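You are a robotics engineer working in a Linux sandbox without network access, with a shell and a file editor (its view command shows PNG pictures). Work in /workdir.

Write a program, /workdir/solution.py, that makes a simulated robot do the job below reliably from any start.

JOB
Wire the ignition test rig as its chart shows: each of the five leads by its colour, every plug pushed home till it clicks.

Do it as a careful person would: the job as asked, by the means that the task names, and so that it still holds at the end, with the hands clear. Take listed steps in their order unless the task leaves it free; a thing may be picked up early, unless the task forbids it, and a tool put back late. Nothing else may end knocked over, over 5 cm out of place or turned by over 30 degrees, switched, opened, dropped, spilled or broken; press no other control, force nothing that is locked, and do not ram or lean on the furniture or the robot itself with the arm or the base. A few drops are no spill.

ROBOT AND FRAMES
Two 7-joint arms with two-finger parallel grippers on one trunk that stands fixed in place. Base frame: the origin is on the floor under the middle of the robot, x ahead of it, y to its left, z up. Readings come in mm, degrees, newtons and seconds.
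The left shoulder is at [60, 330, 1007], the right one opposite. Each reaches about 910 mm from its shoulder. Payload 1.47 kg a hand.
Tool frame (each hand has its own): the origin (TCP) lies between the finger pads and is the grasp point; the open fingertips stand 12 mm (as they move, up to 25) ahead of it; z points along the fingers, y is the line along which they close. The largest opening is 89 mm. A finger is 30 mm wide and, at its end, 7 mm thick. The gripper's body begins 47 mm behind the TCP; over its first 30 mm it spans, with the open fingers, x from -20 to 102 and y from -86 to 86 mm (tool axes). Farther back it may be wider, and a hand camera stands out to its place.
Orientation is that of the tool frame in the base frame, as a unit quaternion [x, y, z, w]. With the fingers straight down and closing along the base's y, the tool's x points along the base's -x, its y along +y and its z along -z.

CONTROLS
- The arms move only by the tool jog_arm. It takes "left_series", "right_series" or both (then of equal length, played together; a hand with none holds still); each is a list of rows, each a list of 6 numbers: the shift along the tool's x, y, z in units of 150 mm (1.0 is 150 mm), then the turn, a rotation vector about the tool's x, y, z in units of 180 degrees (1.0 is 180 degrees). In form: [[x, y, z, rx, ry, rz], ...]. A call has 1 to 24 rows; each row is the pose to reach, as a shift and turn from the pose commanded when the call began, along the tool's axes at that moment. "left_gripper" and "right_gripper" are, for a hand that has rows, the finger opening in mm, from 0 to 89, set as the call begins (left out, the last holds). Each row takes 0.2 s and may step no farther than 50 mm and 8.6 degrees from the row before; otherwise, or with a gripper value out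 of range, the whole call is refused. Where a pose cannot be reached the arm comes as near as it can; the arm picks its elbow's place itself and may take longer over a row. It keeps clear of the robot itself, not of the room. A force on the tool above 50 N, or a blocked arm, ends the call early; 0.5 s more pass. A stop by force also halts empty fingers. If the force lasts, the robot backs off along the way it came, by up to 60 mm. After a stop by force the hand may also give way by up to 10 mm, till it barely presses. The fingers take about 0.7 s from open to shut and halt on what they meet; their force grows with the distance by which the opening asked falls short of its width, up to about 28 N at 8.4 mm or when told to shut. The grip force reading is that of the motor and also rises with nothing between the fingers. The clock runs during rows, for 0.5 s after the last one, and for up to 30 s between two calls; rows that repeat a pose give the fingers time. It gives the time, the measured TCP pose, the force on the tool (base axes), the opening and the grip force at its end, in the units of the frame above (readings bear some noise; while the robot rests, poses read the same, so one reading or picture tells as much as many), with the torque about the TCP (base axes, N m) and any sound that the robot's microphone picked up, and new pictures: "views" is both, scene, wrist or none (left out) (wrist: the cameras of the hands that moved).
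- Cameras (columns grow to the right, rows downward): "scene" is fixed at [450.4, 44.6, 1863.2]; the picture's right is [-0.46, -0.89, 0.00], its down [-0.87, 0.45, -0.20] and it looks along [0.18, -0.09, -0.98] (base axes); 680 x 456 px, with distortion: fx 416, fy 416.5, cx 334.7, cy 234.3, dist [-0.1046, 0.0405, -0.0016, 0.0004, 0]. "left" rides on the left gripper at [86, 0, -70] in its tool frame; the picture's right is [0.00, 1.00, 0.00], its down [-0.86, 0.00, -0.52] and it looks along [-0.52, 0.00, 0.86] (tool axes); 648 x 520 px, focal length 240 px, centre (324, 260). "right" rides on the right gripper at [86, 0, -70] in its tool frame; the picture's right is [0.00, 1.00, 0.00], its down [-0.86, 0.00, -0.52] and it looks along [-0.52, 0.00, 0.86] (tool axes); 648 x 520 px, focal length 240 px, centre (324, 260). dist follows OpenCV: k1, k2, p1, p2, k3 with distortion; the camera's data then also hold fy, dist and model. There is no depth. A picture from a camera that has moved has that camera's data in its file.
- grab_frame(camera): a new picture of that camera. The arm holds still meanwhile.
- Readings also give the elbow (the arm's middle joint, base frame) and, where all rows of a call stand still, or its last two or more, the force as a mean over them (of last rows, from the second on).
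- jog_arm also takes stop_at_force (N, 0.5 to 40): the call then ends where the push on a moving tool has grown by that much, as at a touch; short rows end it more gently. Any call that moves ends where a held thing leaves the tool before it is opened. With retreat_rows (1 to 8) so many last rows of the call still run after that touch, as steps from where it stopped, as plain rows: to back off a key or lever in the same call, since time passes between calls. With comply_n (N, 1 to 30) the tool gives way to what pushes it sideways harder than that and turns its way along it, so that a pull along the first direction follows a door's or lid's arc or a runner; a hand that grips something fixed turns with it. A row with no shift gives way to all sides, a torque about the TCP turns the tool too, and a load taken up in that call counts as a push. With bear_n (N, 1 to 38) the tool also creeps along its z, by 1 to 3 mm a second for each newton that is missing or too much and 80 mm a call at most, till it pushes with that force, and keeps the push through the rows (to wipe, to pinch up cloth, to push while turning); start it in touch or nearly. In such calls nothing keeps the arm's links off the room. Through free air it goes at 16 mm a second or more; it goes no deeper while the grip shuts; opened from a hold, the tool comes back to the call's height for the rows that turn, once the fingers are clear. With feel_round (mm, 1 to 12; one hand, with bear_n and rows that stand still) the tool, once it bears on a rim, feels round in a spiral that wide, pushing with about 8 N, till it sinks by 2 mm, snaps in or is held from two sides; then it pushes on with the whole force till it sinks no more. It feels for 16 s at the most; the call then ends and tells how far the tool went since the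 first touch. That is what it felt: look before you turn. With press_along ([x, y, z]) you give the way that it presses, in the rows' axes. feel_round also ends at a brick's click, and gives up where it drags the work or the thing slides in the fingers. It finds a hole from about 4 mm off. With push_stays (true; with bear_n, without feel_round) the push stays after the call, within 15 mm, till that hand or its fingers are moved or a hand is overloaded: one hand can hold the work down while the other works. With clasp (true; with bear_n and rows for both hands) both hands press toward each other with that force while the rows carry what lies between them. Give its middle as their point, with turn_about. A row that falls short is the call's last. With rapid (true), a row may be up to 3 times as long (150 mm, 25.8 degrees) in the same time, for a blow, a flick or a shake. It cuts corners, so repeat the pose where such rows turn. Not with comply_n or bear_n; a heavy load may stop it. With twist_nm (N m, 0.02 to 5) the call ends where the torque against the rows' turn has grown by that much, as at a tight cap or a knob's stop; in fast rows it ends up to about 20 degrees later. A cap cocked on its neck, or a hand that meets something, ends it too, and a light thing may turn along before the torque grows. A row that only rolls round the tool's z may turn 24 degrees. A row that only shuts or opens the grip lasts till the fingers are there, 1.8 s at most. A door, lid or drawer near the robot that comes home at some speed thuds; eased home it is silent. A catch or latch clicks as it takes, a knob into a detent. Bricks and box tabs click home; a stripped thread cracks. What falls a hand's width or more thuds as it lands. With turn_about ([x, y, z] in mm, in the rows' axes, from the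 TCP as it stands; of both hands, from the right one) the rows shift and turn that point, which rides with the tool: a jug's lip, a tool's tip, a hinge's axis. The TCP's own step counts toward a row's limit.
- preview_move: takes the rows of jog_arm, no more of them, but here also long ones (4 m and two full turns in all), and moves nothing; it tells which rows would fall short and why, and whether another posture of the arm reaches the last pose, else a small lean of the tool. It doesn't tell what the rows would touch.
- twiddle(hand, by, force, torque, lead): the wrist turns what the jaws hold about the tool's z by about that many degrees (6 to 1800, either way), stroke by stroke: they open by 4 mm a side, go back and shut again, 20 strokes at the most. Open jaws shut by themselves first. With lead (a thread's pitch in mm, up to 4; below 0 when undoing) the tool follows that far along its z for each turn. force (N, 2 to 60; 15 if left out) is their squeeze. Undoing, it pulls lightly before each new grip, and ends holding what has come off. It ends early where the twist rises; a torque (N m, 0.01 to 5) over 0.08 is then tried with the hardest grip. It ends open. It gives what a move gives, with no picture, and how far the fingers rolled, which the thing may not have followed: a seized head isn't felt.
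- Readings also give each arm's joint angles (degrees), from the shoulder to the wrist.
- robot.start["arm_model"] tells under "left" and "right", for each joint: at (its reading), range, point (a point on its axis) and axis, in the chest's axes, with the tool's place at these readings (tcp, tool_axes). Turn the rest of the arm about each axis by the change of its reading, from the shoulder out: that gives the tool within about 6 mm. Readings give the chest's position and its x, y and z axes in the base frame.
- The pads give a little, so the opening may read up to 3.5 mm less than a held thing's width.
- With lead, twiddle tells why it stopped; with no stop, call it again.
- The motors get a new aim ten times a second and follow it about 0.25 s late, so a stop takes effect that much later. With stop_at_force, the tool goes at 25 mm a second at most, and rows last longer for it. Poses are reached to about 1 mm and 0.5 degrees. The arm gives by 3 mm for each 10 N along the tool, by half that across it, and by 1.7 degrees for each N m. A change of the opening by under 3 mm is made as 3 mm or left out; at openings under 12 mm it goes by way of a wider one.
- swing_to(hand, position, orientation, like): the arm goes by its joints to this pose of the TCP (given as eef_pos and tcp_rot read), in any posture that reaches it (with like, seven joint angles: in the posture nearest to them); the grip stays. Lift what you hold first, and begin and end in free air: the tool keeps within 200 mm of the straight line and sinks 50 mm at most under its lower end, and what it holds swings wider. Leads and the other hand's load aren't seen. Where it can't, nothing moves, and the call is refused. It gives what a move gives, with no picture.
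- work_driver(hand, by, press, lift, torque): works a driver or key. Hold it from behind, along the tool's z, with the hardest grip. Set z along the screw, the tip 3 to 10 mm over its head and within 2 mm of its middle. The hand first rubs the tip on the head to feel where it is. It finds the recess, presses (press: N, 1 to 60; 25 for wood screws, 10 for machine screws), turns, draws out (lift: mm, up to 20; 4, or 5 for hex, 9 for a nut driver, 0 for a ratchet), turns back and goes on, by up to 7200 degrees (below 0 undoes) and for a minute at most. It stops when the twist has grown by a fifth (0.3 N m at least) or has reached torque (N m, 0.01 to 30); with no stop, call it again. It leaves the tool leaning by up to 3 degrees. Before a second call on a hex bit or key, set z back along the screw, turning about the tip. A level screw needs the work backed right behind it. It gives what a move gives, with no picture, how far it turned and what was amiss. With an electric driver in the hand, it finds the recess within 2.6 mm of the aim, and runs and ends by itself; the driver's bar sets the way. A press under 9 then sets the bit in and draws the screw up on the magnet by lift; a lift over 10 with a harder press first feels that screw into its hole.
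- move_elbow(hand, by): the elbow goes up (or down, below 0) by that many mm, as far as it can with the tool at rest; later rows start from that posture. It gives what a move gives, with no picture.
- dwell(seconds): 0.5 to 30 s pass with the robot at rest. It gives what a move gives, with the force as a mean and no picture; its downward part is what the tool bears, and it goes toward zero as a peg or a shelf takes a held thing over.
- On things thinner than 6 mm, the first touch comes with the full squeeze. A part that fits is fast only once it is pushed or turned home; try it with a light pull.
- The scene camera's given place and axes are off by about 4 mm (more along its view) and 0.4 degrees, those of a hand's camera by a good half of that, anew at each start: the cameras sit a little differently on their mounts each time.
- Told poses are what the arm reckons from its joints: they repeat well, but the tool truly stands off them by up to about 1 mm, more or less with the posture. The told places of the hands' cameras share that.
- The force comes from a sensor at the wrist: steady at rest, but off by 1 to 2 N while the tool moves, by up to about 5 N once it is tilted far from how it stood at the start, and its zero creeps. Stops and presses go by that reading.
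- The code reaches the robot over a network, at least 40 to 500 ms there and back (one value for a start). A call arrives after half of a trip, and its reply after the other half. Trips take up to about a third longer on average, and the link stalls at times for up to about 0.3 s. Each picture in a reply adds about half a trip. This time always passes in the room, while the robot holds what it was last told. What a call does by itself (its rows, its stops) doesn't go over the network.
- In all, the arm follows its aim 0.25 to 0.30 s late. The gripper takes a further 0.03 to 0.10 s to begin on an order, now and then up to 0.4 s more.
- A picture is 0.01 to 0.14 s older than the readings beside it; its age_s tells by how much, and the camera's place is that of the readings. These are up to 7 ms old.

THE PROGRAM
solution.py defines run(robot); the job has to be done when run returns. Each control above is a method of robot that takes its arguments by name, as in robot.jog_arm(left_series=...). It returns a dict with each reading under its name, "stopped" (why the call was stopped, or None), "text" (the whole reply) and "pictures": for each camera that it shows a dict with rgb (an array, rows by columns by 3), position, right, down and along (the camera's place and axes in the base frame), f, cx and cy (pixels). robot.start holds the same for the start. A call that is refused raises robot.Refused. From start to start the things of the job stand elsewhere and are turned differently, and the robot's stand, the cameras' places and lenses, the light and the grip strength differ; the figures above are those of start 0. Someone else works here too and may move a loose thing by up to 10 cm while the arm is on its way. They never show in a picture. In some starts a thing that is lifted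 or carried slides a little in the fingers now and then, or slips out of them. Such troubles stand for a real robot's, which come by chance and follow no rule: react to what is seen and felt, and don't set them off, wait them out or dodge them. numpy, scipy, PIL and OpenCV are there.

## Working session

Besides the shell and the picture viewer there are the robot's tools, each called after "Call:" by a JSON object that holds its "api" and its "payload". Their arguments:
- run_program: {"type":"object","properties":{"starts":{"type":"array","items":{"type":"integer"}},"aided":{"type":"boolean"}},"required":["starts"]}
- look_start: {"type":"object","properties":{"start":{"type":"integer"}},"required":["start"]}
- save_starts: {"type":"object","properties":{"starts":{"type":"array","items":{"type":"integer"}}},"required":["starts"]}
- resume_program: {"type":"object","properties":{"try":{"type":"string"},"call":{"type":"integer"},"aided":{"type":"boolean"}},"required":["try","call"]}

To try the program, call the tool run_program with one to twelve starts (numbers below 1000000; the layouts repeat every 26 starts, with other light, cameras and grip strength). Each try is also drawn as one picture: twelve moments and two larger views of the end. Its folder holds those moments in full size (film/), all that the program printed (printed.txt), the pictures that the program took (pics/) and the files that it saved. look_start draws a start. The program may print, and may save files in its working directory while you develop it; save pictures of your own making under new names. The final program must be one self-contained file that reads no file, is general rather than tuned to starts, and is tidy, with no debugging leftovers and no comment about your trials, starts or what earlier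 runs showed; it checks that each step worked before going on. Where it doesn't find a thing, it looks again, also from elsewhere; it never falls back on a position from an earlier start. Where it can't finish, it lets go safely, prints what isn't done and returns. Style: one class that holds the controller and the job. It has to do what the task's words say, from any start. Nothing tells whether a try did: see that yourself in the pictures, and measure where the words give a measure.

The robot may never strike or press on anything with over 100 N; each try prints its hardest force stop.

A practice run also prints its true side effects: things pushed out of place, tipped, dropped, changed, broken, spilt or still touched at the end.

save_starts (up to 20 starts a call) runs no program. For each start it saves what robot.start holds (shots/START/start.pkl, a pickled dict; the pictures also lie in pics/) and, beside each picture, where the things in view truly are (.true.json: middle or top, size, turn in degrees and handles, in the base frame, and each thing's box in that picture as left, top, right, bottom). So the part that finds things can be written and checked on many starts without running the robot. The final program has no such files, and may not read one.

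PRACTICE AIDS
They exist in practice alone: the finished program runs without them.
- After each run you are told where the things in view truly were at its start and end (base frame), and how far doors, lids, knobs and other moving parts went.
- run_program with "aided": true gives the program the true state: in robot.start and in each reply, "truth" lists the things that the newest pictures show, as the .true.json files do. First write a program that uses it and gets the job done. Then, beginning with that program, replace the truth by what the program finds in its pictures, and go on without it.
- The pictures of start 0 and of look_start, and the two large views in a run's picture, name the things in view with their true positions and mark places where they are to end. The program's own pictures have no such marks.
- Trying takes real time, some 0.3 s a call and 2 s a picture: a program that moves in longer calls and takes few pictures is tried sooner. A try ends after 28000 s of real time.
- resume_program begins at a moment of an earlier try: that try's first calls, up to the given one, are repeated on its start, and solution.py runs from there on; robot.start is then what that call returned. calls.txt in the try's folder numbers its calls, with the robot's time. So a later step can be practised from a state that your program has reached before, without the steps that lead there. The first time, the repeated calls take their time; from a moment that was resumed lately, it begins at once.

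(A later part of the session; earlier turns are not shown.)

Call:
{"api": "run_program", "payload": {"starts": [1,2,5,6,7,10,14,22]}}

```text
start 1: the program ran to its end; ended at 25 s after 18 calls; force stops 0; side effects: none; picture: runs/008_start1/film.png
truly, at the start (base frame, mm): black lead middle [553.0, 33.0, 742.0]; black plug middle [606.0, 301.0, 746.0], turned -12.0 degrees; black plug middle [496.0, -235.0, 746.0], turned 166.0 degrees; blue lead middle [578.0, -38.0, 744.0]; blue plug middle [613.0, 206.0, 747.0], turned 4.0 degrees; blue plug middle [540.0, -283.0, 746.0], turned 171.0 degrees; red lead middle [608.0, 201.0, 743.0]; red plug middle [622.0, 425.0, 746.0], turned -2.0 degrees; red plug middle [585.0, -23.0, 746.0], turned 168.0 degrees; green lead middle [608.0, -104.0, 742.0]; green plug middle [616.0, 124.0, 746.0], turned -2.0 degrees; green plug middle [598.0, -331.0, 746.0], turned 177.0 degrees; yellow lead middle [674.0, 102.0, 743.0]; yellow plug middle [654.0, 295.0, 746.0], turned 6.0 degrees; yellow plug middle [693.0, -92.0, 746.0], turned -174.0 degrees
truly, at the end (base frame, mm): black lead middle [553.0, 33.0, 742.0]; black plug middle [606.0, 301.0, 746.0], turned -12.0 degrees; black plug middle [496.0, -235.0, 746.0], turned 166.0 degrees; blue lead middle [578.0, -38.0, 744.0]; blue plug middle [613.0, 206.0, 747.0], turned 4.0 degrees; blue plug middle [540.0, -283.0, 746.0], turned 171.0 degrees; red lead middle [608.0, 201.0, 743.0]; red plug middle [622.0, 425.0, 746.0], turned -2.0 degrees; red plug middle [585.0, -23.0, 746.0], turned 168.0 degrees; green lead middle [608.0, -104.0, 742.0]; green plug middle [616.0, 124.0, 746.0], turned -2.0 degrees; green plug middle [598.0, -331.0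, 746.0], turned 177.0 degrees; yellow lead middle [674.0, 102.0, 743.0]; yellow plug middle [654.0, 295.0, 746.0], turned 6.0 degrees; yellow plug middle [693.0, -92.0, 746.0], turned -174.0 degrees; orange shop t-shirt middle [758.0, -566.0, 784.0], its own corners (two of the hem, then the upper outer ends) [[750.0, -473.0, 743.0], [776.0, -577.0, 742.0], [629.0, -486.0, 752.0], [817.0, -498.0, 741.0]], the middle of its top edge [726.0, -677.0, 745.0], 12% lying open
.5 right p=[ 535.4 -139.6  850.2] err=[ 0.4 -0.1  0.2] rerr=[-0.  -0.3 -0. ] F=[-0.1, -0.1, 0.0] T=[0.02, -0.01, 0.01] open=88.8 g=0.1 q=[19.9, 16.1, 2.0, 117.0, -0.9, 46.7, -157.5] stop=None
t=10.8 left p=[654.9 260.5 840.1] err=[-0.1  0.   0.1] rerr=[-0.1 -0.  -0. ] F=[-0.5, -0.4, 0.3] T=[0.06, -0.06, 0.01] open=88.8 g=0.0 q=[15.7, 23.2, -8.8, 116.6, 2.2, 20.7, -173.8] stop=None
t=10.8 right p=[ 655.  -139.9  840.1] err=[ 0.  -0.4  0.1] rerr=[-0.1 -0.1 -0.1] F=[0.2, -0.1, -0.3] T=[0.01, 0.02, 0.0] open=88.8 g=0.1 q=[23.8, 27.4, -5.4, 109.1, -9.9, 25.0, -152.2] stop=None
t=13.5 left p=[624.6 259.9 860.5] err=[-0.4 -0.6  0.5] rerr=[-0.   0.1 -0.1] F=[-0.1, 0.0, -0.1] T=[0.0, -0.01, -0.01] open=25.5 g=0.1 q=[16.7, 25.6, -11.0, 101.4, 5.9, 53.6, -136.9] stop=None
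t=13.5 right p=[ 625.  -139.9  859.7] err=[ 0.  -0.4 -0.3] rerr=[-0.1  0.1 -0.2] F=[0.0, -0.2, 0.2] T=[0.03, 0.0, 0.0] open=25.5 g=0.0 q=[24.3, 30.5, -6.9, 93.6, 4.2, 56.3, -123.9] stop=None
t=15.8 left p=[640.  260.  950.3] err=[ 0.  -0.5  0.3] rerr=[-0.1 -0.2 -0.1] F=[-0.2, 0.1, -0.1] T=[-0.01, -0.03, 0.0] open=0.0 g=22.2 q=[11.8, 22.7, -6.0, 90.1, 2.5, 67.1, -164.9] stop=None
t=15.8 right p=[ 639.9 -139.9  950.2] err=[-0.1 -0.4  0.2] rerr=[-0.1 -0.1 -0.2] F=[-0.1, -0.1, 0.0] T=[0.03, 0.0, 0.0] open=0.0 g=23.0 q=[19.2, 28.4, -1.4, 81.4, 0.6, 70.2, -152.0] stop=None
t=19.3 left p=[654.1 287.9 841.7] err=[-0.5 -0.1 -0.3] rerr=[-0.1  0.1 -0.2] F=[-0.1, -0.1, 0.2] T=[0.02, -0.02, 0.01] open=26.1 g=0.1 q=[19.7, 33.1, -19.0, 94.4, 12.7, 54.7, -89.1] stop=None
t=19.3 right p=[ 598.3 -324.5  842.1] err=[ 0.1 -0.5  0.1] rerr=[0.  0.2 0.1] F=[-0.1, 0.1, 0.1] T=[-0.01, 0.0, 0.01] open=26.1 g=0.0 q=[17.3, 22.6, -18.3, 110.2, 9.2, 48.7, -93.9] stop=None
t=23.0 left p=[604.9 293.7 842.2] err=[ 0.4 -0.5  0.2] rerr=[-0.1  0.2 -0. ] F=[-0.2, 0.1, 0.1] T=[-0.01, -0.02, 0.0] open=26.1 g=0.2 q=[20.8, 23.9, -18.7, 108.3, 10.1, 49.4, -105.1] stop=None
t=23.0 right p=[ 497.6 -229.   842.1] err=[-0.1 -0.8  0.1] rerr=[-0.1 -0.1 -0.2] F=[-0.2, 0.0, 0.1] T=[0.0, -0.03, 0.01] open=26.1 g=0.0 q=[29.8, 7.1, -16.8, 131.3, 2.9, 41.9, -64.9] stop=None
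t=25.3 left p=[615.3 116.6 841.8] err=[-0.5 -0.4 -0.2] rerr=[-0.2  0.  -0.3] F=[-0.1, 0.1, 0.1] T=[-0.02, -0.02, 0.0] open=26.1 g=0.0 q=[34.3, 32.4, -16.1, 95.0, 10.6, 54.1, -77.9] stop=None
t=25.3 right p=[ 540.7 -276.5  842.1] err=[-0.2 -0.4  0.1] rerr=[-0.1 -0.1 -0.1] F=[-0.2, 0.0, 0.2] T=[0.01, -0.02, 0.0] open=26.1 g=0.0 q=[23.9, 13.0, -18.0, 123.7, 5.5, 43.9, -80.5] stop=None

start 2: the program ran to its end; ended at 27 s after 18 calls; force stops 0; side effects: none; picture: runs/008_start2/film.png
truly, at the start (base frame, mm): black lead middle [400.0, 129.0, 742.0]; black plug middle [401.0, 404.0, 746.0], turned 0.0 degrees; black plug middle [398.0, -145.0, 746.0], turned 180.0 degrees; blue lead middle [480.0, -82.0, 743.0]; blue plug middle [555.0, 154.0, 746.0], turned 153.0 degrees; blue plug middle [432.0, -325.0, 746.0], turned 171.0 degrees; red lead middle [514.0, 177.0, 742.0]; red plug middle [530.0, 402.0, 746.0], turned -5.0 degrees; red plug middle [500.0, -49.0, 746.0], turned 175.0 degrees; green lead middle [523.0, -156.0, 742.0]; green plug middle [566.0, 65.0, 746.0], turned 155.0 degrees; green plug middle [517.0, -382.0, 746.0], turned 180.0 degrees; yellow lead middle [570.0, -13.0, 743.0]; yellow plug middle [575.0, 182.0, 746.0], turned -2.0 degrees; yellow plug middle [563.0, -207.0, 746.0], turned 178.0 degrees
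truly, at the end (base frame, mm): black lead middle [400.0, 129.0, 742.0]; black plug middle [401.0, 404.0, 746.0], turned 0.0 degrees; black plug middle [398.0, -145.0, 746.0], turned 180.0 degrees; blue lead middle [480.0, -82.0, 743.0]; blue plug middle [555.0, 154.0, 746.0], turned 153.0 degrees; blue plug middle [432.0, -325.0, 746.0], turned 171.0 degrees; red lead middle [514.0, 177.0, 742.0]; red plug middle [530.0, 402.0, 746.0], turned -5.0 degrees; red plug middle [500.0, -49.0, 746.0], turned 175.0 degrees; green lead middle [523.0, -156.0, 742.0]; green plug middle [566.0, 65.0, 746.0], turned 155.0 degrees; green plug middle [517.0, -382.0, 746.0], turned 180.0 degrees; yellow lead middle [570.0, -13.0, 743.0]; yellow plug middle [575.0, 182.0, 746.0], turned -2.0 degrees; yellow plug middle [563.0, -207.0, 746.0], turned 178.0 degrees; orange shop t-shirt middle [658.0, -666.0, 784.0], its own corners (two of the hem, then the upper outer ends) [[650.0, -573.0, 743.0], [676.0, -677.0, 742.0], [529.0, -586.0, 752.0], [717.0, -598.0, 741.0]], the middle of its top edge [626.0, -777.0, 745.0], 12% lying open
 -238.5  850.4] err=[0.1 0.  0.4] rerr=[ 0.1 -0.2 -0. ] F=[0.0, 0.3, 0.1] T=[-0.05, 0.0, -0.01] open=88.9 g=0.1 q=[59.1, -7.6, -45.6, 144.0, -8.1, 41.3, -160.2] stop=None
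t=10.6 left p=[555.2 161.2 839.8] err=[ 0.2 -0.3 -0.2] rerr=[-0.1 -0.   0.1] F=[0.5, 0.3, 1.0] T=[-0.03, 0.12, -0.01] open=88.9 g=0.1 q=[62.6, 15.8, -41.5, 132.8, 8.5, 16.9, -163.7] stop=None
t=10.6 right p=[ 554.9 -238.8  839.7] err=[-0.1 -0.3 -0.3] rerr=[-0.2 -0.  -0. ] F=[-0.1, 0.7, 1.2] T=[-0.1, 0.05, -0.04] open=88.9 g=0.1 q=[54.2, 11.5, -41.5, 137.8, 10.2, 14.3, -174.9] stop=None
t=13.3 left p=[525.2 161.1 860.3] err=[ 0.2 -0.4  0.3] rerr=[ 0.2 -0.2 -0.1] F=[0.0, -0.1, 0.4] T=[0.02, 0.0, 0.02] open=25.6 g=0.0 q=[63.1, 17.3, -45.2, 119.9, 16.1, 48.8, -131.7] stop=None
t=13.3 right p=[ 524.9 -238.8  859.8] err=[-0.1 -0.3 -0.2] rerr=[-0.1 -0.1  0. ] F=[0.1, -0.1, -0.1] T=[0.01, 0.02, -0.01] open=25.6 g=0.2 q=[52.6, 12.0, -42.5, 124.9, 10.8, 46.6, -136.7] stop=None
t=15.6 left p=[539.9 161.5 950.1] err=[-0.1  0.   0.1] rerr=[ 0.1 -0.1 -0.1] F=[-0.4, -0.1, 0.1] T=[0.02, -0.06, 0.01] open=0.0 g=22.3 q=[58.8, 10.8, -42.1, 109.8, 8.0, 62.3, -156.6] stop=None
t=15.6 right p=[ 540.2 -238.8  949.6] err=[ 0.2 -0.3 -0.4] rerr=[ 0.2 -0.2  0. ] F=[0.0, 0.1, 0.0] T=[-0.02, 0.01, 0.0] open=0.0 g=22.4 q=[49.4, 5.7, -39.9, 114.7, 4.3, 60.8, -162.5] stop=None
t=19.1 left p=[575.1 175.  842.4] err=[ 0.3 -0.   0.4] rerr=[ 0.   0.2 -0.3] F=[-0.6, -0.4, 0.5] T=[0.06, -0.08, 0.01] open=25.9 g=0.1 q=[60.3, 30.9, -49.1, 109.3, 29.0, 53.2, -95.0] stop=None
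t=19.1 right p=[ 516.9 -375.1  842. ] err=[-0.1 -0.1  0. ] rerr=[0.1 0.2 0.2] F=[-0.2, 0.2, 0.3] T=[-0.04, -0.04, 0.0] open=25.9 g=0.0 q=[45.9, 13.9, -52.5, 128.6, 16.0, 44.2, -107.6] stop=None
t=22.0 left p=[401.1 396.8 841.8] err=[ 0.1 -0.2 -0.2] rerr=[-0.3  0.2 -0.2] F=[-0.2, -0.1, 0.2] T=[0.01, -0.04, 0.01] open=25.9 g=0.0 q=[51.0, -23.4, -63.9, 150.4, -30.1, 44.7, -78.6] stop=None
t=22.0 right p=[ 398.2 -137.9  842. ] err=[0.2 0.1 0. ] rerr=[ 0.2  0.  -0. ] F=[0.1, 0.1, 0.0] T=[-0.03, 0.0, 0.0] open=25.9 g=0.1 q=[68.1, -4.5, -38.6, 143.8, -4.3, 39.8, -57.2] stop=None
t=26.8 left p=[562.9  58.5 842.8] err=[-0.  -0.2  0.8] rerr=[ 0.1 -0.2  0.2] F=[-0.2, 0.4, 0.2] T=[-0.04, -0.03, 0.01] open=25.9 g=0.0 q=[65.9, 35.6, -44.8, 100.6, 29.4, 56.1, -106.3] stop=None
t=26.8 right p=[ 432.7 -318.2  842.3] err=[-0.4 -0.1  0.3] rerr=[-0.2  0.   0.1] F=[0.2, 0.2, -0.1] T=[-0.04, 0.02, -0.01] open=25.9 g=0.1 q=[55.5, -10.8, -54.3, 146.6, -13.7, 40.6, -68.9] stop=None

start 5: the program ran to its end; ended at 28 s after 18 calls; force stops 0; side effects: none; picture: runs/008_start5/film.png
truly, at the start (base frame, mm): black lead middle [430.0, 34.0, 742.0]; black plug middle [433.0, 309.0, 746.0], turned -1.0 degrees; black plug middle [424.0, -240.0, 746.0], turned 179.0 degrees; blue lead middle [395.0, -101.0, 742.0]; blue plug middle [386.0, 147.0, 746.0], turned 2.0 degrees; blue plug middle [402.0, -349.0, 746.0], turned -178.0 degrees; red lead middle [521.0, -58.0, 742.0]; red plug middle [505.0, 165.0, 746.0], turned -6.0 degrees; red plug middle [549.0, -278.0, 746.0], turned -178.0 degrees; green lead middle [563.0, -147.0, 743.0]; green plug middle [526.0, 77.0, 747.0], turned 95.0 degrees; green plug middle [589.0, -373.0, 746.0], turned -172.0 degrees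; yellow lead middle [531.0, -3.0, 743.0]; yellow plug middle [576.0, 187.0, 746.0], turned -14.0 degrees; yellow plug middle [491.0, -193.0, 746.0], turned 176.0 degrees
truly, at the end (base frame, mm): black lead middle [430.0, 34.0, 742.0]; black plug middle [433.0, 309.0, 746.0], turned -1.0 degrees; black plug middle [424.0, -240.0, 746.0], turned 179.0 degrees; blue lead middle [395.0, -101.0, 742.0]; blue plug middle [386.0, 147.0, 746.0], turned 2.0 degrees; blue plug middle [402.0, -349.0, 746.0], turned -178.0 degrees; red lead middle [521.0, -58.0, 742.0]; red plug middle [505.0, 165.0, 746.0], turned -6.0 degrees; red plug middle [549.0, -278.0, 746.0], turned -178.0 degrees; green lead middle [563.0, -147.0, 743.0]; green plug middle [526.0, 77.0, 747.0], turned 95.0 degrees; green plug middle [589.0, -373.0, 746.0], turned -172.0 degrees; yellow lead middle [531.0, -3.0, 743.0]; yellow plug middle [576.0, 187.0, 746.0], turned -14.0 degrees; yellow plug middle [491.0, -193.0, 746.0], turned 176.0 degrees
-287.8  850.4] err=[-0.1  0.2  0.4] rerr=[ 0.2 -0.1  0.1] F=[-0.4, -0.5, -0.1] T=[0.08, -0.07, 0.01] open=88.9 g=0.0 q=[63.4, -12.5, -57.5, 145.3, -15.4, 42.4, -162.1] stop=None
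t=11.8 left p=[554.9 111.6 840.2] err=[-0.1 -0.4  0.2] rerr=[0.1 0.2 0. ] F=[-1.0, 0.4, -0.1] T=[-0.03, -0.15, 0.0] open=88.9 g=0.1 q=[37.3, 15.0, -12.5, 127.9, -15.5, 20.2, -140.6] stop=None
t=11.8 right p=[ 554.7 -288.   840. ] err=[-0.3  0.   0. ] rerr=[ 0.1 -0.   0. ] F=[0.2, -0.2, -0.6] T=[0.03, -0.01, 0.02] open=88.9 g=0.0 q=[23.9, 7.7, -18.3, 139.6, 1.9, 13.1, -175.6] stop=None
t=14.7 left p=[525.  111.2 860.4] err=[ 0.  -0.8  0.4] rerr=[-0.1 -0.1 -0.1] F=[0.2, 0.0, -0.1] T=[0.0, 0.03, 0.01] open=25.5 g=0.0 q=[38.1, 16.0, -13.7, 115.8, 4.9, 48.6, -118.4] stop=None
t=14.7 right p=[ 524.8 -287.4  859.7] err=[-0.2  0.6 -0.3] rerr=[-0.  -0.1  0. ] F=[-0.3, 0.1, -0.3] T=[-0.01, -0.05, 0.0] open=25.5 g=0.0 q=[26.7, 8.3, -21.8, 126.6, 4.2, 45.7, -137.9] stop=None
t=17.1 left p=[539.7 111.6 950.1] err=[-0.3 -0.4  0.1] rerr=[ 0.  -0.   0.2] F=[-0.2, -0.3, -0.3] T=[0.04, -0.02, 0.0] open=0.0 g=17.6 q=[33.9, 11.9, -10.3, 105.2, 2.4, 63.1, -147.0] stop=None
t=17.1 right p=[ 539.5 -288.6  950.3] err=[-0.5 -0.6  0.3] rerr=[ 0.2 -0.  -0.2] F=[-0.2, 0.1, -0.2] T=[-0.01, -0.04, 0.0] open=0.0 g=18.2 q=[24.5, 3.3, -20.0, 116.1, 1.6, 60.7, -166.0] stop=None
t=20.6 left p=[574.2 179.8 842.2] err=[-0.5 -0.3  0.2] rerr=[-0.2  0.3 -0.1] F=[0.2, -0.2, 0.1] T=[0.04, 0.03, 0.0] open=25.8 g=0.0 q=[35.7, 22.5, -21.2, 110.8, 10.9, 48.8, -92.3] stop=None
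t=20.6 right p=[ 587.3 -366.   842.3] err=[-0.6  0.1  0.3] rerr=[-0.1 -0.2  0. ] F=[-0.2, 0.0, -0.1] T=[0.0, -0.03, 0.02] open=25.8 g=0.1 q=[22.7, 22.2, -28.6, 112.9, 13.8, 48.0, -112.4] stop=None
t=24.9 left p=[432.5 301.5 841.7] err=[-0.3 -0.5 -0.3] rerr=[-0.1 -0.1 -0.1] F=[0.2, -0.3, -0.2] T=[0.05, 0.03, 0.0] open=25.8 g=0.1 q=[32.0, -7.1, -28.0, 146.9, -5.1, 39.4, -83.9] stop=None
t=24.9 right p=[ 424.7 -233.   842.1] err=[0.5 0.  0.1] rerr=[-0.2 -0.1  0.2] F=[0.1, 0.4, -0.2] T=[-0.06, 0.0, 0.0] open=25.8 g=0.1 q=[38.4, -6.2, -23.6, 146.1, -4.3, 39.6, -70.0] stop=None
t=27.8 left p=[526.8  70.  842.1] err=[-0.7 -0.2  0.1] rerr=[ 0.1  0.1 -0.1] F=[0.1, -0.5, -0.1] T=[0.07, 0.01, 0.01] open=25.8 g=0.1 q=[45.5, 21.8, -17.7, 111.3, 8.8, 48.3, -55.1] stop=None
t=27.8 right p=[ 401.3 -342.4  841.9] err=[-0.5 -0.4 -0.1] rerr=[ 0.2  0.2 -0.1] F=[-0.4, -0.2, -0.3] T=[0.03, -0.06, 0.0] open=25.8 g=0.1 q=[29.0, -14.3, -32.1, 152.7, -11.4, 40.2, -85.5] stop=None

start 6: the program ran to its end; ended at 26 s after 18 calls; force stops 0; side effects: none; picture: runs/008_start6/film.png
truly, at the start (base frame, mm): black lead middle [485.0, 78.0, 742.0]; black plug middle [467.0, 334.0, 746.0], turned -18.0 degrees; black plug middle [527.0, -177.0, 746.0], turned 170.0 degrees; blue lead middle [467.0, -39.0, 743.0]; blue plug middle [507.0, 199.0, 746.0], turned 3.0 degrees; blue plug middle [435.0, -281.0, 746.0], turned 173.0 degrees; red lead middle [553.0, 127.0, 742.0]; red plug middle [553.0, 352.0, 746.0], turned 0.0 degrees; red plug middle [551.0, -99.0, 746.0], turned 180.0 degrees; green lead middle [607.0, -118.0, 743.0]; green plug middle [638.0, 104.0, 746.0], turned 6.0 degrees; green plug middle [581.0, -341.0, 746.0], turned 174.0 degrees; yellow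 lead middle [612.0, 70.0, 743.0]; yellow plug middle [584.0, 260.0, 746.0], turned 9.0 degrees; yellow plug middle [641.0, -120.0, 746.0], turned -179.0 degrees
truly, at the end (base frame, mm): black lead middle [485.0, 78.0, 742.0]; black plug middle [467.0, 334.0, 746.0], turned -18.0 degrees; black plug middle [527.0, -177.0, 746.0], turned 170.0 degrees; blue lead middle [467.0, -39.0, 743.0]; blue plug middle [507.0, 199.0, 746.0], turned 3.0 degrees; blue plug middle [435.0, -281.0, 746.0], turned 173.0 degrees; red lead middle [553.0, 127.0, 742.0]; red plug middle [553.0, 352.0, 746.0], turned 0.0 degrees; red plug middle [551.0, -99.0, 746.0], turned 180.0 degrees; green lead middle [607.0, -118.0, 743.0]; green plug middle [638.0, 104.0, 746.0], turned 6.0 degrees; green plug middle [581.0, -341.0, 746.0], turned 174.0 degrees; yellow lead middle [612.0, 70.0, 743.0]; yellow plug middle [584.0, 260.0, 746.0], turned 9.0 degrees; yellow plug middle [641.0, -120.0, 746.0], turned -179.0 degrees; orange shop t-shirt middle [708.0, -617.0, 784.0], its own corners (two of the hem, then the upper outer ends) [[700.0, -523.0, 743.0], [726.0, -627.0, 742.0], [579.0, -536.0, 752.0], [767.0, -548.0, 741.0]], the middle of its top edge [676.0, -727.0, 745.0], 12% lying open
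ne
t=8.0 right p=[ 484.6 -184.9  850.6] err=[-0.4 -0.4  0.6] rerr=[-0.1 -0.1 -0. ] F=[0.2, -0.2, -0.4] T=[0.03, 0.03, 0.0] open=88.8 g=0.1 q=[13.4, 5.7, 5.6, 131.1, -1.0, 43.2, -160.3] stop=None
t=10.1 left p=[604.6 215.5 839.9] err=[-0.4  0.  -0.1] rerr=[-0.1  0.1 -0.1] F=[0.0, 0.1, 0.1] T=[-0.01, 0.01, 0.0] open=88.8 g=0.0 q=[40.1, 18.7, -27.0, 126.0, 10.2, 18.2, -173.5] stop=None
t=10.1 right p=[ 604.7 -184.7  840.5] err=[-0.3 -0.2  0.5] rerr=[ 0.   0.1 -0.1] F=[0.3, -0.1, 0.0] T=[0.0, 0.05, -0.03] open=88.8 g=0.0 q=[15.0, 17.7, 0.3, 123.9, -15.5, 19.9, -150.9] stop=None
t=12.8 left p=[574.7 215.1 859.7] err=[-0.3 -0.4 -0.3] rerr=[-0.   0.  -0.2] F=[-0.1, 0.2, 0.1] T=[-0.03, -0.02, 0.0] open=25.6 g=0.1 q=[39.6, 20.4, -29.3, 112.1, 12.8, 50.6, -136.5] stop=None
t=12.8 right p=[ 574.6 -184.3  860.3] err=[-0.4  0.2  0.3] rerr=[-0.1 -0.1  0.2] F=[0.2, -0.1, 0.0] T=[0.01, 0.03, -0.01] open=25.6 g=0.1 q=[16.1, 19.2, -0.3, 110.5, -0.1, 50.3, -124.2] stop=None
t=15.2 left p=[589.4 216.2 950. ] err=[-0.6  0.7  0. ] rerr=[-0.1 -0.   0.2] F=[0.1, 0.7, 0.0] T=[-0.1, 0.02, 0.0] open=0.0 g=22.6 q=[34.8, 15.8, -25.4, 101.7, 7.5, 64.2, -162.8] stop=None
t=15.2 right p=[ 589.5 -184.6  950.2] err=[-0.5 -0.1  0.2] rerr=[-0.1 -0.2  0. ] F=[0.1, 0.1, -0.1] T=[-0.01, 0.01, 0.0] open=0.0 g=22.6 q=[11.9, 15.8, 4.0, 99.8, -1.4, 64.3, -153.7] stop=None
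t=18.9 left p=[584.5 253.4 842.3] err=[-0.4  0.3  0.3] rerr=[-0.2  0.1 -0.1] F=[-0.1, 0.2, 0.0] T=[-0.03, -0.02, 0.01] open=26.0 g=0.1 q=[43.4, 25.1, -38.5, 111.9, 20.5, 49.8, -89.0] stop=None
t=18.9 right p=[ 581.7 -334.1  842. ] err=[-0.2 -0.   0. ] rerr=[-0.2  0.1  0.3] F=[0.0, -0.1, -0.2] T=[0.01, 0.0, 0.0] open=26.0 g=0.2 q=[9.1, 19.0, -10.1, 114.5, 4.0, 46.9, -86.4] stop=None
t=21.4 left p=[464.2 327.  841.8] err=[-0.6 -0.3 -0.2] rerr=[-0.   0.3  0. ] F=[0.1, 0.3, 0.2] T=[-0.05, 0.02, 0.0] open=26.0 g=0.0 q=[43.4, -1.0, -43.0, 140.5, -1.0, 40.4, -106.8] stop=None
t=21.4 right p=[ 527.7 -170.1  841.9] err=[-0.4 -0.  -0.1] rerr=[ 0.1 -0.1 -0. ] F=[0.2, -0.2, -0.2] T=[0.03, 0.02, 0.0] open=26.0 g=0.0 q=[22.1, 14.2, -3.4, 121.2, 1.3, 44.6, -63.0] stop=None
t=25.8 left p=[637.9  97.1 842.1] err=[-0.1  0.1  0.1] rerr=[0.1 0.2 0. ] F=[0.3, 0.1, 0.2] T=[-0.03, 0.04, 0.0] open=26.0 g=0.0 q=[45.5, 41.4, -31.8, 85.1, 23.6, 60.5, -81.6] stop=None
t=25.8 right p=[ 435.  -274.2  842. ] err=[-0.9 -0.1  0. ] rerr=[-0.  -0.   0.1] F=[0.1, -0.3, 0.0] T=[0.04, 0.01, 0.0] open=26.0 g=0.1 q=[16.1, -5.3, -7.7, 145.8, -1.1, 39.5, -73.8] stop=None

start 7: the program ran to its end; ended at 31 s after 18 calls; force stops 0; side effects: none; picture: runs/008_start7/film.png
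truly, at the start (base frame, mm): black lead middle [603.0, -79.0, 744.0]; black plug middle [555.0, 178.0, 747.0], turned 117.0 degrees; black plug middle [616.0, -351.0, 746.0], turned -174.0 degrees; blue lead middle [474.0, -76.0, 742.0]; blue plug middle [501.0, 171.0, 746.0], turned -7.0 degrees; blue plug middle [444.0, -323.0, 746.0], turned 173.0 degrees; red lead middle [584.0, 140.0, 742.0]; red plug middle [612.0, 363.0, 746.0], turned -8.0 degrees; red plug middle [553.0, -83.0, 746.0], turned -177.0 degrees; green lead middle [532.0, -103.0, 742.0]; green plug middle [551.0, 124.0, 746.0], turned -5.0 degrees; green plug middle [511.0, -329.0, 746.0], turned 175.0 degrees; yellow lead middle [611.0, 71.0, 743.0]; yellow plug middle [596.0, 265.0, 747.0], turned 91.0 degrees; yellow plug middle [623.0, -123.0, 746.0], turned -177.0 degrees
truly, at the end (base frame, mm): black lead middle [603.0, -79.0, 744.0]; black plug middle [555.0, 178.0, 747.0], turned 117.0 degrees; black plug middle [616.0, -351.0, 746.0], turned -174.0 degrees; blue lead middle [474.0, -76.0, 742.0]; blue plug middle [501.0, 171.0, 746.0], turned -7.0 degrees; blue plug middle [444.0, -323.0, 746.0], turned 173.0 degrees; red lead middle [584.0, 140.0, 742.0]; red plug middle [612.0, 363.0, 746.0], turned -8.0 degrees; red plug middle [553.0, -83.0, 746.0], turned -177.0 degrees; green lead middle [532.0, -103.0, 742.0]; green plug middle [551.0, 124.0, 746.0], turned -5.0 degrees; green plug middle [511.0, -329.0, 746.0], turned 175.0 degrees; yellow lead middle [611.0, 71.0, 743.0]; yellow plug middle [596.0, 265.0, 747.0], turned 91.0 degrees; yellow plug middle [623.0, -123.0, 746.0], turned -177.0 degrees; orange shop t-shirt middle [708.0, -667.0, 784.0], its own corners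 (two of the hem, then the upper outer ends) [[700.0, -573.0, 743.0], [726.0, -677.0, 742.0], [579.0, -586.0, 752.0], [767.0, -598.0, 741.0]], the middle of its top edge [676.0, -777.0, 745.0], 12% lying open
6.6  849.9] err=[-0.1  0.4 -0.1] rerr=[ 0.1 -0.1 -0.2] F=[0.1, 0.0, 0.1] T=[0.0, 0.02, 0.0] open=88.8 g=0.1 q=[56.5, 4.8, -44.2, 134.0, 5.0, 42.6, -171.2] stop=None
t=13.4 left p=[604.9 163.3 839.8] err=[-0.1  0.3 -0.2] rerr=[ 0.1 -0.  -0.1] F=[-0.2, 0.0, -0.5] T=[0.0, -0.06, 0.0] open=88.8 g=0.0 q=[45.5, 21.1, -27.4, 122.6, 6.9, 19.9, -164.9] stop=None
t=13.4 right p=[ 604.8 -236.9  840. ] err=[-0.2  0.1  0. ] rerr=[ 0.4  0.1 -0.2] F=[-0.3, -0.2, 0.0] T=[0.04, -0.04, 0.0] open=88.8 g=0.1 q=[34.9, 17.5, -24.1, 127.1, 9.8, 17.5, -175.6] stop=None
t=16.7 left p=[574.7 163.4 860.4] err=[-0.3  0.4  0.4] rerr=[-0.1 -0.1  0.1] F=[0.1, 0.0, -0.3] T=[-0.01, 0.01, -0.01] open=25.6 g=0.1 q=[46.1, 23.2, -31.1, 108.8, 15.0, 51.9, -132.2] stop=None
t=16.7 right p=[ 574.6 -236.7  860.2] err=[-0.4  0.3  0.2] rerr=[ 0.1 -0.1  0.1] F=[0.0, 0.1, -0.1] T=[0.0, 0.0, -0.01] open=25.6 g=0.1 q=[35.8, 19.1, -27.5, 113.4, 11.5, 49.8, -137.8] stop=None
t=19.6 left p=[589.9 163.6 950.1] err=[-0.1  0.6  0.1] rerr=[0.2 0.2 0.2] F=[-0.4, -0.4, -0.1] T=[0.05, -0.05, 0.0] open=0.0 g=22.7 q=[40.6, 19.0, -26.8, 97.6, 9.2, 65.8, -158.6] stop=None
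t=19.6 right p=[ 589.8 -237.3  950. ] err=[-0.2 -0.3  0. ] rerr=[-0.2 -0.1 -0.2] F=[-0.3, -0.3, -0.1] T=[0.05, -0.05, -0.01] open=0.0 g=22.9 q=[31.4, 14.8, -23.7, 102.6, 6.4, 63.9, -164.3] stop=None
t=24.0 left p=[596.6 258.4 841.6] err=[-0.3  0.3 -0.4] rerr=[ 0.2  0.2 -0. ] F=[-0.3, -0.1, -0.1] T=[0.01, -0.04, -0.01] open=26.0 g=0.0 q=[44.4, 28.4, -41.2, 108.7, 23.3, 51.7, -91.1] stop=None
t=24.0 right p=[ 512.  -321.6  841.6] err=[ 0.4  0.4 -0.4] rerr=[ 0.   0.2 -0.2] F=[-0.1, 0.0, -0.1] T=[0.01, -0.01, 0.01] open=26.0 g=0.0 q=[37.7, 9.2, -37.0, 130.4, 8.2, 42.6, -89.8] stop=None
t=27.1 left p=[558.5 172.4 842. ] err=[-0.4  0.2  0. ] rerr=[-0.1 -0.1  0.1] F=[-0.2, -0.1, -0.2] T=[0.02, -0.02, 0.0] open=26.0 g=0.0 q=[59.9, 26.2, -46.2, 113.6, 24.6, 50.1, -55.4] stop=None
t=27.1 right p=[ 614.8 -343.8  842.3] err=[-0.6  0.2  0.3] rerr=[-0.1 -0.1 -0.1] F=[-0.3, 0.2, -0.1] T=[-0.02, -0.04, 0.0] open=26.0 g=0.1 q=[25.7, 27.6, -30.5, 105.8, 17.5, 51.1, -108.1] stop=None
t=30.5 left p=[550.  117.6 841.8] err=[-0.1  0.5 -0.2] rerr=[-0.2  0.3  0.1] F=[0.0, -0.3, -0.3] T=[0.05, 0.0, -0.01] open=26.0 g=0.1 q=[56.0, 25.2, -35.8, 110.8, 19.3, 50.1, -86.7] stop=None
t=30.5 right p=[ 445.1 -315.6  841.7] err=[ 0.2  0.5 -0.3] rerr=[ 0.2 -0.1  0. ] F=[-0.3, 0.0, -0.2] T=[0.01, -0.03, -0.01] open=26.0 g=0.0 q=[39.5, -5.4, -37.7, 144.7, -4.8, 39.5, -77.3] stop=None

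start 10: the program ran to its end; ended at 29 s after 18 calls; force stops 0; side effects: none; picture: runs/008_start10/film.png
truly, at the start (base frame, mm): black lead middle [563.0, 46.0, 742.0]; black plug middle [574.0, 320.0, 746.0], turned -2.0 degrees; black plug middle [550.0, -228.0, 746.0], turned 178.0 degrees; blue lead middle [505.0, -115.0, 742.0]; blue plug middle [489.0, 133.0, 746.0], turned 3.0 degrees; blue plug middle [519.0, -363.0, 746.0], turned -177.0 degrees; red lead middle [606.0, 250.0, 743.0]; red plug middle [660.0, 469.0, 746.0], turned -14.0 degrees; red plug middle [548.0, 32.0, 747.0], turned -169.0 degrees; green lead middle [590.0, -95.0, 743.0]; green plug middle [638.0, 124.0, 747.0], turned 72.0 degrees; green plug middle [580.0, -319.0, 746.0], turned -178.0 degrees; yellow lead middle [617.0, 142.0, 743.0]; yellow plug middle [593.0, 334.0, 747.0], turned 99.0 degrees; yellow plug middle [623.0, -53.0, 746.0], turned 179.0 degrees
truly, at the end (base frame, mm): black lead middle [563.0, 46.0, 742.0]; black plug middle [550.0, -228.0, 746.0], turned 178.0 degrees; blue lead middle [505.0, -115.0, 742.0]; blue plug middle [489.0, 133.0, 746.0], turned 3.0 degrees; blue plug middle [519.0, -363.0, 746.0], turned -177.0 degrees; red lead middle [606.0, 250.0, 743.0]; red plug middle [548.0, 32.0, 747.0], turned -169.0 degrees; green lead middle [590.0, -95.0, 743.0]; green plug middle [638.0, 124.0, 747.0], turned 72.0 degrees; green plug middle [580.0, -319.0, 746.0], turned -178.0 degrees; yellow lead middle [617.0, 142.0, 743.0]; orange shop t-shirt middle [708.0, -566.0, 784.0], its own corners (two of the hem, then the upper outer ends) [[700.0, -473.0, 743.0], [726.0, -577.0, 742.0], [579.0, -486.0, 752.0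], [767.0, -498.0, 741.0]], the middle of its top edge [676.0, -677.0, 745.0], 12% lying open
  850.2] err=[-0.7 -0.1  0.2] rerr=[ 0.2 -0.2 -0.2] F=[-0.1, 0.0, -0.1] T=[0.0, 0.0, 0.01] open=88.8 g=0.0 q=[42.4, 9.1, -18.1, 127.2, 4.2, 44.0, -158.3] stop=None
t=12.1 left p=[605.2 265.2 839.7] err=[ 0.2  0.2 -0.3] rerr=[-0.1 -0.  -0. ] F=[0.1, 0.6, -0.1] T=[-0.08, 0.0, -0.04] open=88.8 g=0.1 q=[116.8, -51.8, -101.6, 121.5, -78.8, 50.2, -122.7] stop=None
t=12.1 right p=[ 604.7 -135.   840.6] err=[-0.3  0.   0.6] rerr=[ 0.2 -0.   0. ] F=[0.0, 0.0, -0.2] T=[0.01, 0.0, 0.02] open=88.8 g=0.0 q=[42.6, 21.6, -22.0, 120.4, 0.8, 20.9, -157.3] stop=None
t=15.3 left p=[574.9 264.3 860.2] err=[-0.1 -0.7  0.2] rerr=[ 0.1 -0.1 -0.1] F=[0.0, 0.1, 0.2] T=[-0.01, 0.0, 0.0] open=25.5 g=0.0 q=[123.0, -49.3, -101.3, 110.6, -53.3, 68.4, -97.8] stop=None
t=15.3 right p=[ 575.1 -134.9  860.3] err=[0.1 0.1 0.3] rerr=[ 0.1 -0.   0.1] F=[0.1, 0.2, -0.1] T=[-0.03, 0.02, 0.0] open=25.5 g=0.1 q=[44.1, 24.1, -26.1, 106.3, 13.2, 52.5, -128.3] stop=None
t=18.4 left p=[589.6 265.1 949.7] err=[-0.4  0.1 -0.3] rerr=[-0.1 -0.1  0.2] F=[0.0, -0.1, 0.1] T=[0.0, 0.0, 0.0] open=0.0 g=23.1 q=[123.1, -50.0, -91.7, 100.2, -50.6, 82.1, -130.0] stop=None
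t=18.4 right p=[ 589.8 -135.6  950.5] err=[-0.2 -0.6  0.5] rerr=[-0.1  0.1 -0.1] F=[0.1, 0.2, -0.2] T=[-0.02, 0.03, 0.0] open=0.0 g=22.4 q=[38.6, 20.1, -21.7, 95.2, 7.9, 66.3, -154.9] stop=None
t=23.0 left p=[594.4 326.7 841.9] err=[-0.1 -0.5 -0.1] rerr=[ 0.  -0.  -0.1] F=[0.2, -0.2, 0.3] T=[0.03, 0.04, 0.01] open=26.0 g=0.0 q=[123.3, -43.8, -112.1, 108.5, -46.8, 61.6, -47.3] stop=None
t=23.0 right p=[ 579.5 -312.3  842.2] err=[-0.3 -0.3  0.2] rerr=[ 0.1 -0.1  0.1] F=[-0.1, 0.0, -0.1] T=[0.0, -0.02, 0.01] open=26.0 g=0.1 q=[35.6, 22.3, -36.1, 114.8, 17.6, 48.2, -102.4] stop=None
t=25.7 left p=[573.6 312.2 841.4] err=[-0.2 -0.8 -0.6] rerr=[ 0.  -0.   0.1] F=[0.2, 0.5, -0.1] T=[-0.07, 0.04, 0.0] open=26.0 g=0.0 q=[119.8, -43.7, -107.8, 113.3, -48.6, 61.3, -57.6] stop=None
t=25.7 right p=[ 550.1 -221.2  842.6] err=[-0.1 -0.2  0.6] rerr=[ 0.2 -0.1 -0.1] F=[0.1, -0.1, -0.2] T=[0.02, 0.02, 0.01] open=26.0 g=0.0 q=[47.2, 18.8, -36.5, 119.3, 15.5, 46.3, -86.5] stop=None
t=28.8 left p=[636.2 116.9 841.8] err=[-0.3 -0.3 -0.2] rerr=[ 0.   0.2 -0.2] F=[0.3, 0.1, -0.5] T=[-0.02, 0.04, 0.0] open=26.0 g=0.1 q=[157.2, -55.6, -116.3, 85.7, -51.3, 71.2, -54.3] stop=None
t=28.8 right p=[ 518.2 -356.   842.3] err=[-0.6  0.   0.3] rerr=[ 0.  -0.2 -0.1] F=[0.3, 0.2, -0.1] T=[-0.03, 0.06, 0.0] open=26.0 g=0.0 q=[37.5, 11.0, -41.3, 129.1, 10.7, 43.0, -103.2] stop=None

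start 14: the program ran to its end; ended at 32 s after 18 calls; force stops 0; side effects: none; picture: runs/008_start14/film.png
truly, at the start (base frame, mm): black lead middle [468.0, 242.0, 743.0]; black plug middle [444.0, 512.0, 746.0], turned 5.0 degrees; black plug middle [464.0, -19.0, 747.0], turned -117.0 degrees; blue lead middle [470.0, 118.0, 742.0]; blue plug middle [443.0, 360.0, 746.0], turned -164.0 degrees; blue plug middle [482.0, -127.0, 746.0], turned 180.0 degrees; red lead middle [575.0, 319.0, 742.0]; red plug middle [602.0, 543.0, 746.0], turned -6.0 degrees; red plug middle [545.0, 96.0, 746.0], turned 173.0 degrees; green lead middle [444.0, -25.0, 742.0]; green plug middle [419.0, 202.0, 746.0], turned 6.0 degrees; green plug middle [466.0, -251.0, 746.0], turned -174.0 degrees; yellow lead middle [581.0, 214.0, 744.0]; yellow plug middle [554.0, 406.0, 746.0], turned -169.0 degrees; yellow plug middle [590.0, 20.0, 746.0], turned -179.0 degrees
truly, at the end (base frame, mm): black lead middle [468.0, 242.0, 743.0]; black plug middle [444.0, 512.0, 746.0], turned 5.0 degrees; black plug middle [464.0, -19.0, 747.0], turned -117.0 degrees; blue lead middle [470.0, 118.0, 742.0]; blue plug middle [443.0, 360.0, 746.0], turned -164.0 degrees; blue plug middle [482.0, -127.0, 746.0], turned 180.0 degrees; red lead middle [575.0, 319.0, 742.0]; red plug middle [545.0, 96.0, 746.0], turned 173.0 degrees; green lead middle [444.0, -25.0, 742.0]; green plug middle [419.0, 202.0, 746.0], turned 6.0 degrees; green plug middle [466.0, -251.0, 746.0], turned -174.0 degrees; yellow lead middle [581.0, 214.0, 744.0]; yellow plug middle [554.0, 406.0, 746.0], turned -169.0 degrees; yellow plug middle [590.0, 20.0, 746.0], turned -179.0 degrees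; orange shop t-shirt middle [658.0, -517.0, 784.0], its own corners (two of the hem, then the upper outer ends) [[650.0, -423.0, 743.0], [676.0, -527.0, 742.0], [529.0, -436.0, 752.0], [717.0, -448.0, 741.0]], the middle of its top edge [626.0, -627.0, 745.0], 12% lying open
=10.0 right p=[435.2 -85.8 850.3] err=[ 0.2 -0.3  0.3] rerr=[-0.1  0.1  0. ] F=[0.2, 0.0, -0.1] T=[-0.01, 0.02, 0.0] open=88.7 g=0.1 q=[14.2, 5.9, 19.0, 131.1, -2.8, 43.5, -144.9] stop=None
t=13.6 left p=[555.1 315.  840.5] err=[0.1 0.5 0.5] rerr=[0.1 0.1 0.1] F=[-0.3, 0.0, 0.3] T=[0.0, -0.03, 0.0] open=88.7 g=0.0 q=[122.3, -14.0, -123.6, 137.7, -36.8, 17.5, -150.4] stop=None
t=13.6 right p=[554.9 -85.2 839.9] err=[-0.1  0.3 -0.1] rerr=[-0.1 -0.  -0. ] F=[-0.1, 0.0, -0.2] T=[-0.01, -0.02, -0.01] open=88.7 g=0.1 q=[17.8, 16.9, 9.7, 124.1, -29.9, 24.0, -127.5] stop=None
t=17.1 left p=[524.9 314.2 859.8] err=[-0.1 -0.3 -0.2] rerr=[ 0.2  0.2 -0. ] F=[0.0, 0.0, 0.0] T=[0.0, -0.01, 0.0] open=25.7 g=0.0 q=[126.7, -13.6, -123.2, 126.4, -15.8, 47.3, -126.4] stop=None
t=17.1 right p=[524.8 -85.7 860.5] err=[-0.2 -0.2  0.5] rerr=[ 0.1 -0.   0.1] F=[0.2, 0.0, -0.2] T=[0.0, 0.04, 0.0] open=25.7 g=0.0 q=[16.0, 17.9, 12.5, 113.0, -4.9, 49.6, -109.0] stop=None
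t=20.2 left p=[539.6 314.5 950.2] err=[-0.4  0.   0.2] rerr=[0.1 0.1 0.2] F=[-0.1, 0.1, 0.0] T=[-0.01, -0.02, 0.0] open=0.0 g=22.3 q=[118.5, -7.0, -114.5, 116.2, -7.3, 61.3, -162.4] stop=None
t=20.2 right p=[540.1 -86.  949.7] err=[ 0.1 -0.5 -0.3] rerr=[-0.2 -0.1 -0.2] F=[0.1, 0.1, -0.2] T=[-0.01, 0.01, 0.0] open=0.0 g=22.6 q=[12.0, 14.5, 16.7, 102.3, -4.8, 64.0, -139.5] stop=None
t=24.8 left p=[555.3 399.9 841.8] err=[-0.   0.8 -0.2] rerr=[-0.2  0.1  0.3] F=[-0.1, 0.1, 0.0] T=[-0.01, -0.02, -0.01] open=26.0 g=0.1 q=[132.4, -20.1, -138.3, 119.1, -18.1, 47.2, -73.9] stop=None
t=24.8 right p=[ 465.3 -244.5  842.5] err=[-0.1 -0.5  0.5] rerr=[0.1 0.1 0.2] F=[-0.1, 0.0, -0.1] T=[0.0, -0.01, 0.0] open=26.0 g=0.2 q=[5.4, 0.9, 6.5, 138.5, 0.0, 40.7, -83.3] stop=None
t=28.2 left p=[444.3 505.4 842.1] err=[-0.3  0.4  0.1] rerr=[ 0.1 -0.1 -0.1] F=[0.0, -0.1, -0.1] T=[0.01, -0.01, 0.0] open=26.0 g=0.1 q=[108.5, -3.3, -133.0, 137.0, -3.8, 40.7, -106.7] stop=None
t=28.2 right p=[466.3 -12.7 842. ] err=[-0.2 -0.2  0. ] rerr=[-0.2 -0.1 -0.1] F=[0.1, 0.0, -0.1] T=[-0.01, 0.01, 0.0] open=26.0 g=0.1 q=[23.9, 18.3, 14.9, 116.1, -6.8, 46.4, -26.1] stop=None
t=32.0 left p=[419.2 195.2 842.4] err=[-0.7  0.1  0.4] rerr=[-0.3  0.2  0.2] F=[-0.1, 0.1, -0.1] T=[-0.01, 0.0, -0.01] open=26.0 g=0.1 q=[132.4, 11.6, -111.4, 144.3, 16.9, 41.4, -75.1] stop=None
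t=32.0 right p=[ 481.7 -120.2  842. ] err=[-0.3 -0.2  0. ] rerr=[-0.1 -0.1 -0. ] F=[0.0, 0.0, 0.0] T=[0.0, 0.01, 0.0] open=26.0 g=0.0 q=[12.1, 10.7, 14.7, 126.5, -4.1, 43.2, -60.5] stop=None

start 22: the program ran to its end; ended at 25 s after 18 calls; force stops 0; side effects: none; picture: runs/008_start22/film.png
truly, at the start (base frame, mm): black lead middle [605.0, 73.0, 744.0]; black plug middle [552.0, 337.0, 746.0], turned -7.0 degrees; black plug middle [684.0, -187.0, 747.0], turned 5.0 degrees; blue lead middle [655.0, -78.0, 743.0]; blue plug middle [638.0, 161.0, 747.0], turned -166.0 degrees; blue plug middle [668.0, -320.0, 746.0], turned -179.0 degrees; red lead middle [603.0, 130.0, 742.0]; red plug middle [622.0, 354.0, 746.0], turned -5.0 degrees; red plug middle [584.0, -95.0, 746.0], turned 175.0 degrees; green lead middle [659.0, -174.0, 743.0]; green plug middle [683.0, 51.0, 746.0], turned -5.0 degrees; green plug middle [637.0, -399.0, 746.0], turned 178.0 degrees; yellow lead middle [655.0, 81.0, 743.0]; yellow plug middle [642.0, 275.0, 746.0], turned 1.0 degrees; yellow plug middle [655.0, -112.0, 747.0], turned -30.0 degrees
truly, at the end (base frame, mm): black lead middle [605.0, 73.0, 744.0]; black plug middle [552.0, 337.0, 746.0], turned -7.0 degrees; black plug middle [684.0, -187.0, 747.0], turned 5.0 degrees; blue lead middle [655.0, -78.0, 743.0]; blue plug middle [638.0, 161.0, 747.0], turned -166.0 degrees; blue plug middle [668.0, -320.0, 746.0], turned -179.0 degrees; red lead middle [603.0, 130.0, 742.0]; red plug middle [622.0, 354.0, 746.0], turned -5.0 degrees; red plug middle [584.0, -95.0, 746.0], turned 175.0 degrees; green lead middle [659.0, -174.0, 743.0]; green plug middle [683.0, 51.0, 746.0],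 turned -5.0 degrees; green plug middle [637.0, -399.0, 746.0], turned 178.0 degrees; yellow lead middle [655.0, 81.0, 743.0]; yellow plug middle [642.0, 275.0, 746.0], turned 1.0 degrees; yellow plug middle [655.0, -112.0, 747.0], turned -30.0 degrees; orange shop t-shirt middle [758.0, -616.0, 784.0], its own corners (two of the hem, then the upper outer ends) [[750.0, -523.0, 743.0], [776.0, -627.0, 742.0], [629.0, -536.0, 752.0], [817.0, -548.0, 741.0]], the middle of its top edge [726.0, -727.0, 745.0], 12% lying open
 -30.0]
chest position: [0.1, -0.0, 1007.0]
chest axes: [[1.0, 0.0, -0.0001], [0.0, 1.0, 0.0], [0.0001, 0.0, 1.0]]
t=20.6 left p=[640.3 220.2 932.9] err=[-0.1  0.   0.2] rerr=[-0.1  0.1  0. ] F=[0.2, -0.2, 0.0] T=[0.03, 0.02, 0.0] open=26.0 g=0.0 q=[-121.9, -85.0, 69.0, 83.6, 86.9, 111.4, 175.3] stop=None
t=20.6 right p=[ 639.4 -226.   930.4] err=[-0.2  0.5 -0.1] rerr=[ 0.  -0.   0.2] F=[0.0, 0.1, 0.0] T=[0.0, -0.01, 0.0] open=26.0 g=0.0 q=[33.8, 27.5, -29.6, 90.0, 14.5, 66.4, -153.1] stop=None
SHORT left 29.7, -29.9, 89.0, 15.9, 65.5, -145.4]
right_elbow: [228.1, -248.0, 1239.1]
left joints allow a turn about the tool's z of: [350.0, 0.0]
right joints allow a turn about the tool's z of: [340.0, -30.0]
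chest position: [0.1, -0.0, 1007.0]
chest axes: [[1.0, 0.0, 0.0], [0.0, 1.0, 0.0], [0.0, 0.0, 1.0]]
SHORT right 29.7, -29.9, 89.0, 15.9, 65.5, -145.4]
right_elbow: [228.1, -248.0, 1239.1]
left joints allow a turn about the tool's z of: [350.0, 0.0]
right joints allow a turn about the tool's z of: [340.0, -30.0]
chest position: [0.1, -0.0, 1007.0]
chest axes: [[1.0, 0.0, 0.0], [0.0, 1.0, 0.0], [0.0, 0.0, 1.0]]
t=22.6 left p=[640.2 220.4 932.9] err=[0.  0.  0.1] rerr=[0. 0. 0.] F=[0.1, -0.1, -0.1] T=[0.02, 0.01, 0.0] open=26.0 g=0.1 q=[-121.9, -85.0, 69.0, 83.7, 86.9, 111.4, 175.3] stop=None
t=22.6 right p=[ 645.9 -218.3  918.1] err=[0.1 0.3 0.2] rerr=[0. 0. 0.] F=[0.0, -0.3, 0.1] T=[0.04, 0.0, 0.01] open=26.0 g=0.0 q=[34.3, 29.7, -29.9, 89.0, 15.9, 65.5, -145.3] stop=None
SHORT left .8, 17.0, 64.1, -139.4]
right_elbow: [230.9, -248.0, 1235.9]
left joints allow a turn about the tool's z of: [350.0, 0.0]
right joints allow a turn about the tool's z of: [340.0, -40.0]
chest position: [-0.2, -0.0, 1007.0]
chest axes: [[1.0, 0.0001, 0.0002], [-0.0001, 1.0, 0.0], [-0.0002, 0.0, 1.0]]
SHORT right .8, 17.0, 64.1, -139.4]
right_elbow: [230.9, -248.0, 1235.9]
left joints allow a turn about the tool's z of: [350.0, 0.0]
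right joints allow a turn about the tool's z of: [340.0, -40.0]
chest position: [-0.2, -0.0, 1007.0]
chest axes: [[1.0, 0.0001, 0.0002], [-0.0001, 1.0, 0.0], [-0.0002, 0.0, 1.0]]
t=24.4 left p=[640.3 220.3 932.9] err=[ 0.3 -0.1 -0.2] rerr=[0. 0. 0.] F=[0.0, -0.1, 0.2] T=[0.01, -0.01, 0.0] open=26.0 g=0.0 q=[-121.9, -85.0, 69.0, 83.7, 86.9, 111.4, 175.3] stop=None
t=24.4 right p=[ 649.1 -232.4  907.5] err=[ 0.6 -0.7 -0.8] rerr=[-0.1  0.1  0.1] F=[0.0, -0.4, 0.0] T=[0.06, 0.0, 0.01] open=26.0 g=0.0 q=[33.7, 30.7, -30.9, 89.7, 17.0, 64.2, -139.5] stop=None
```

```bash
ls /workdir/runs
```

```text
003_start0
004_start0
005_start0
006_start0
007_start0
008_start1
008_start10
008_start14
008_start2
008_start22
008_start5
008_start6
008_start7
```

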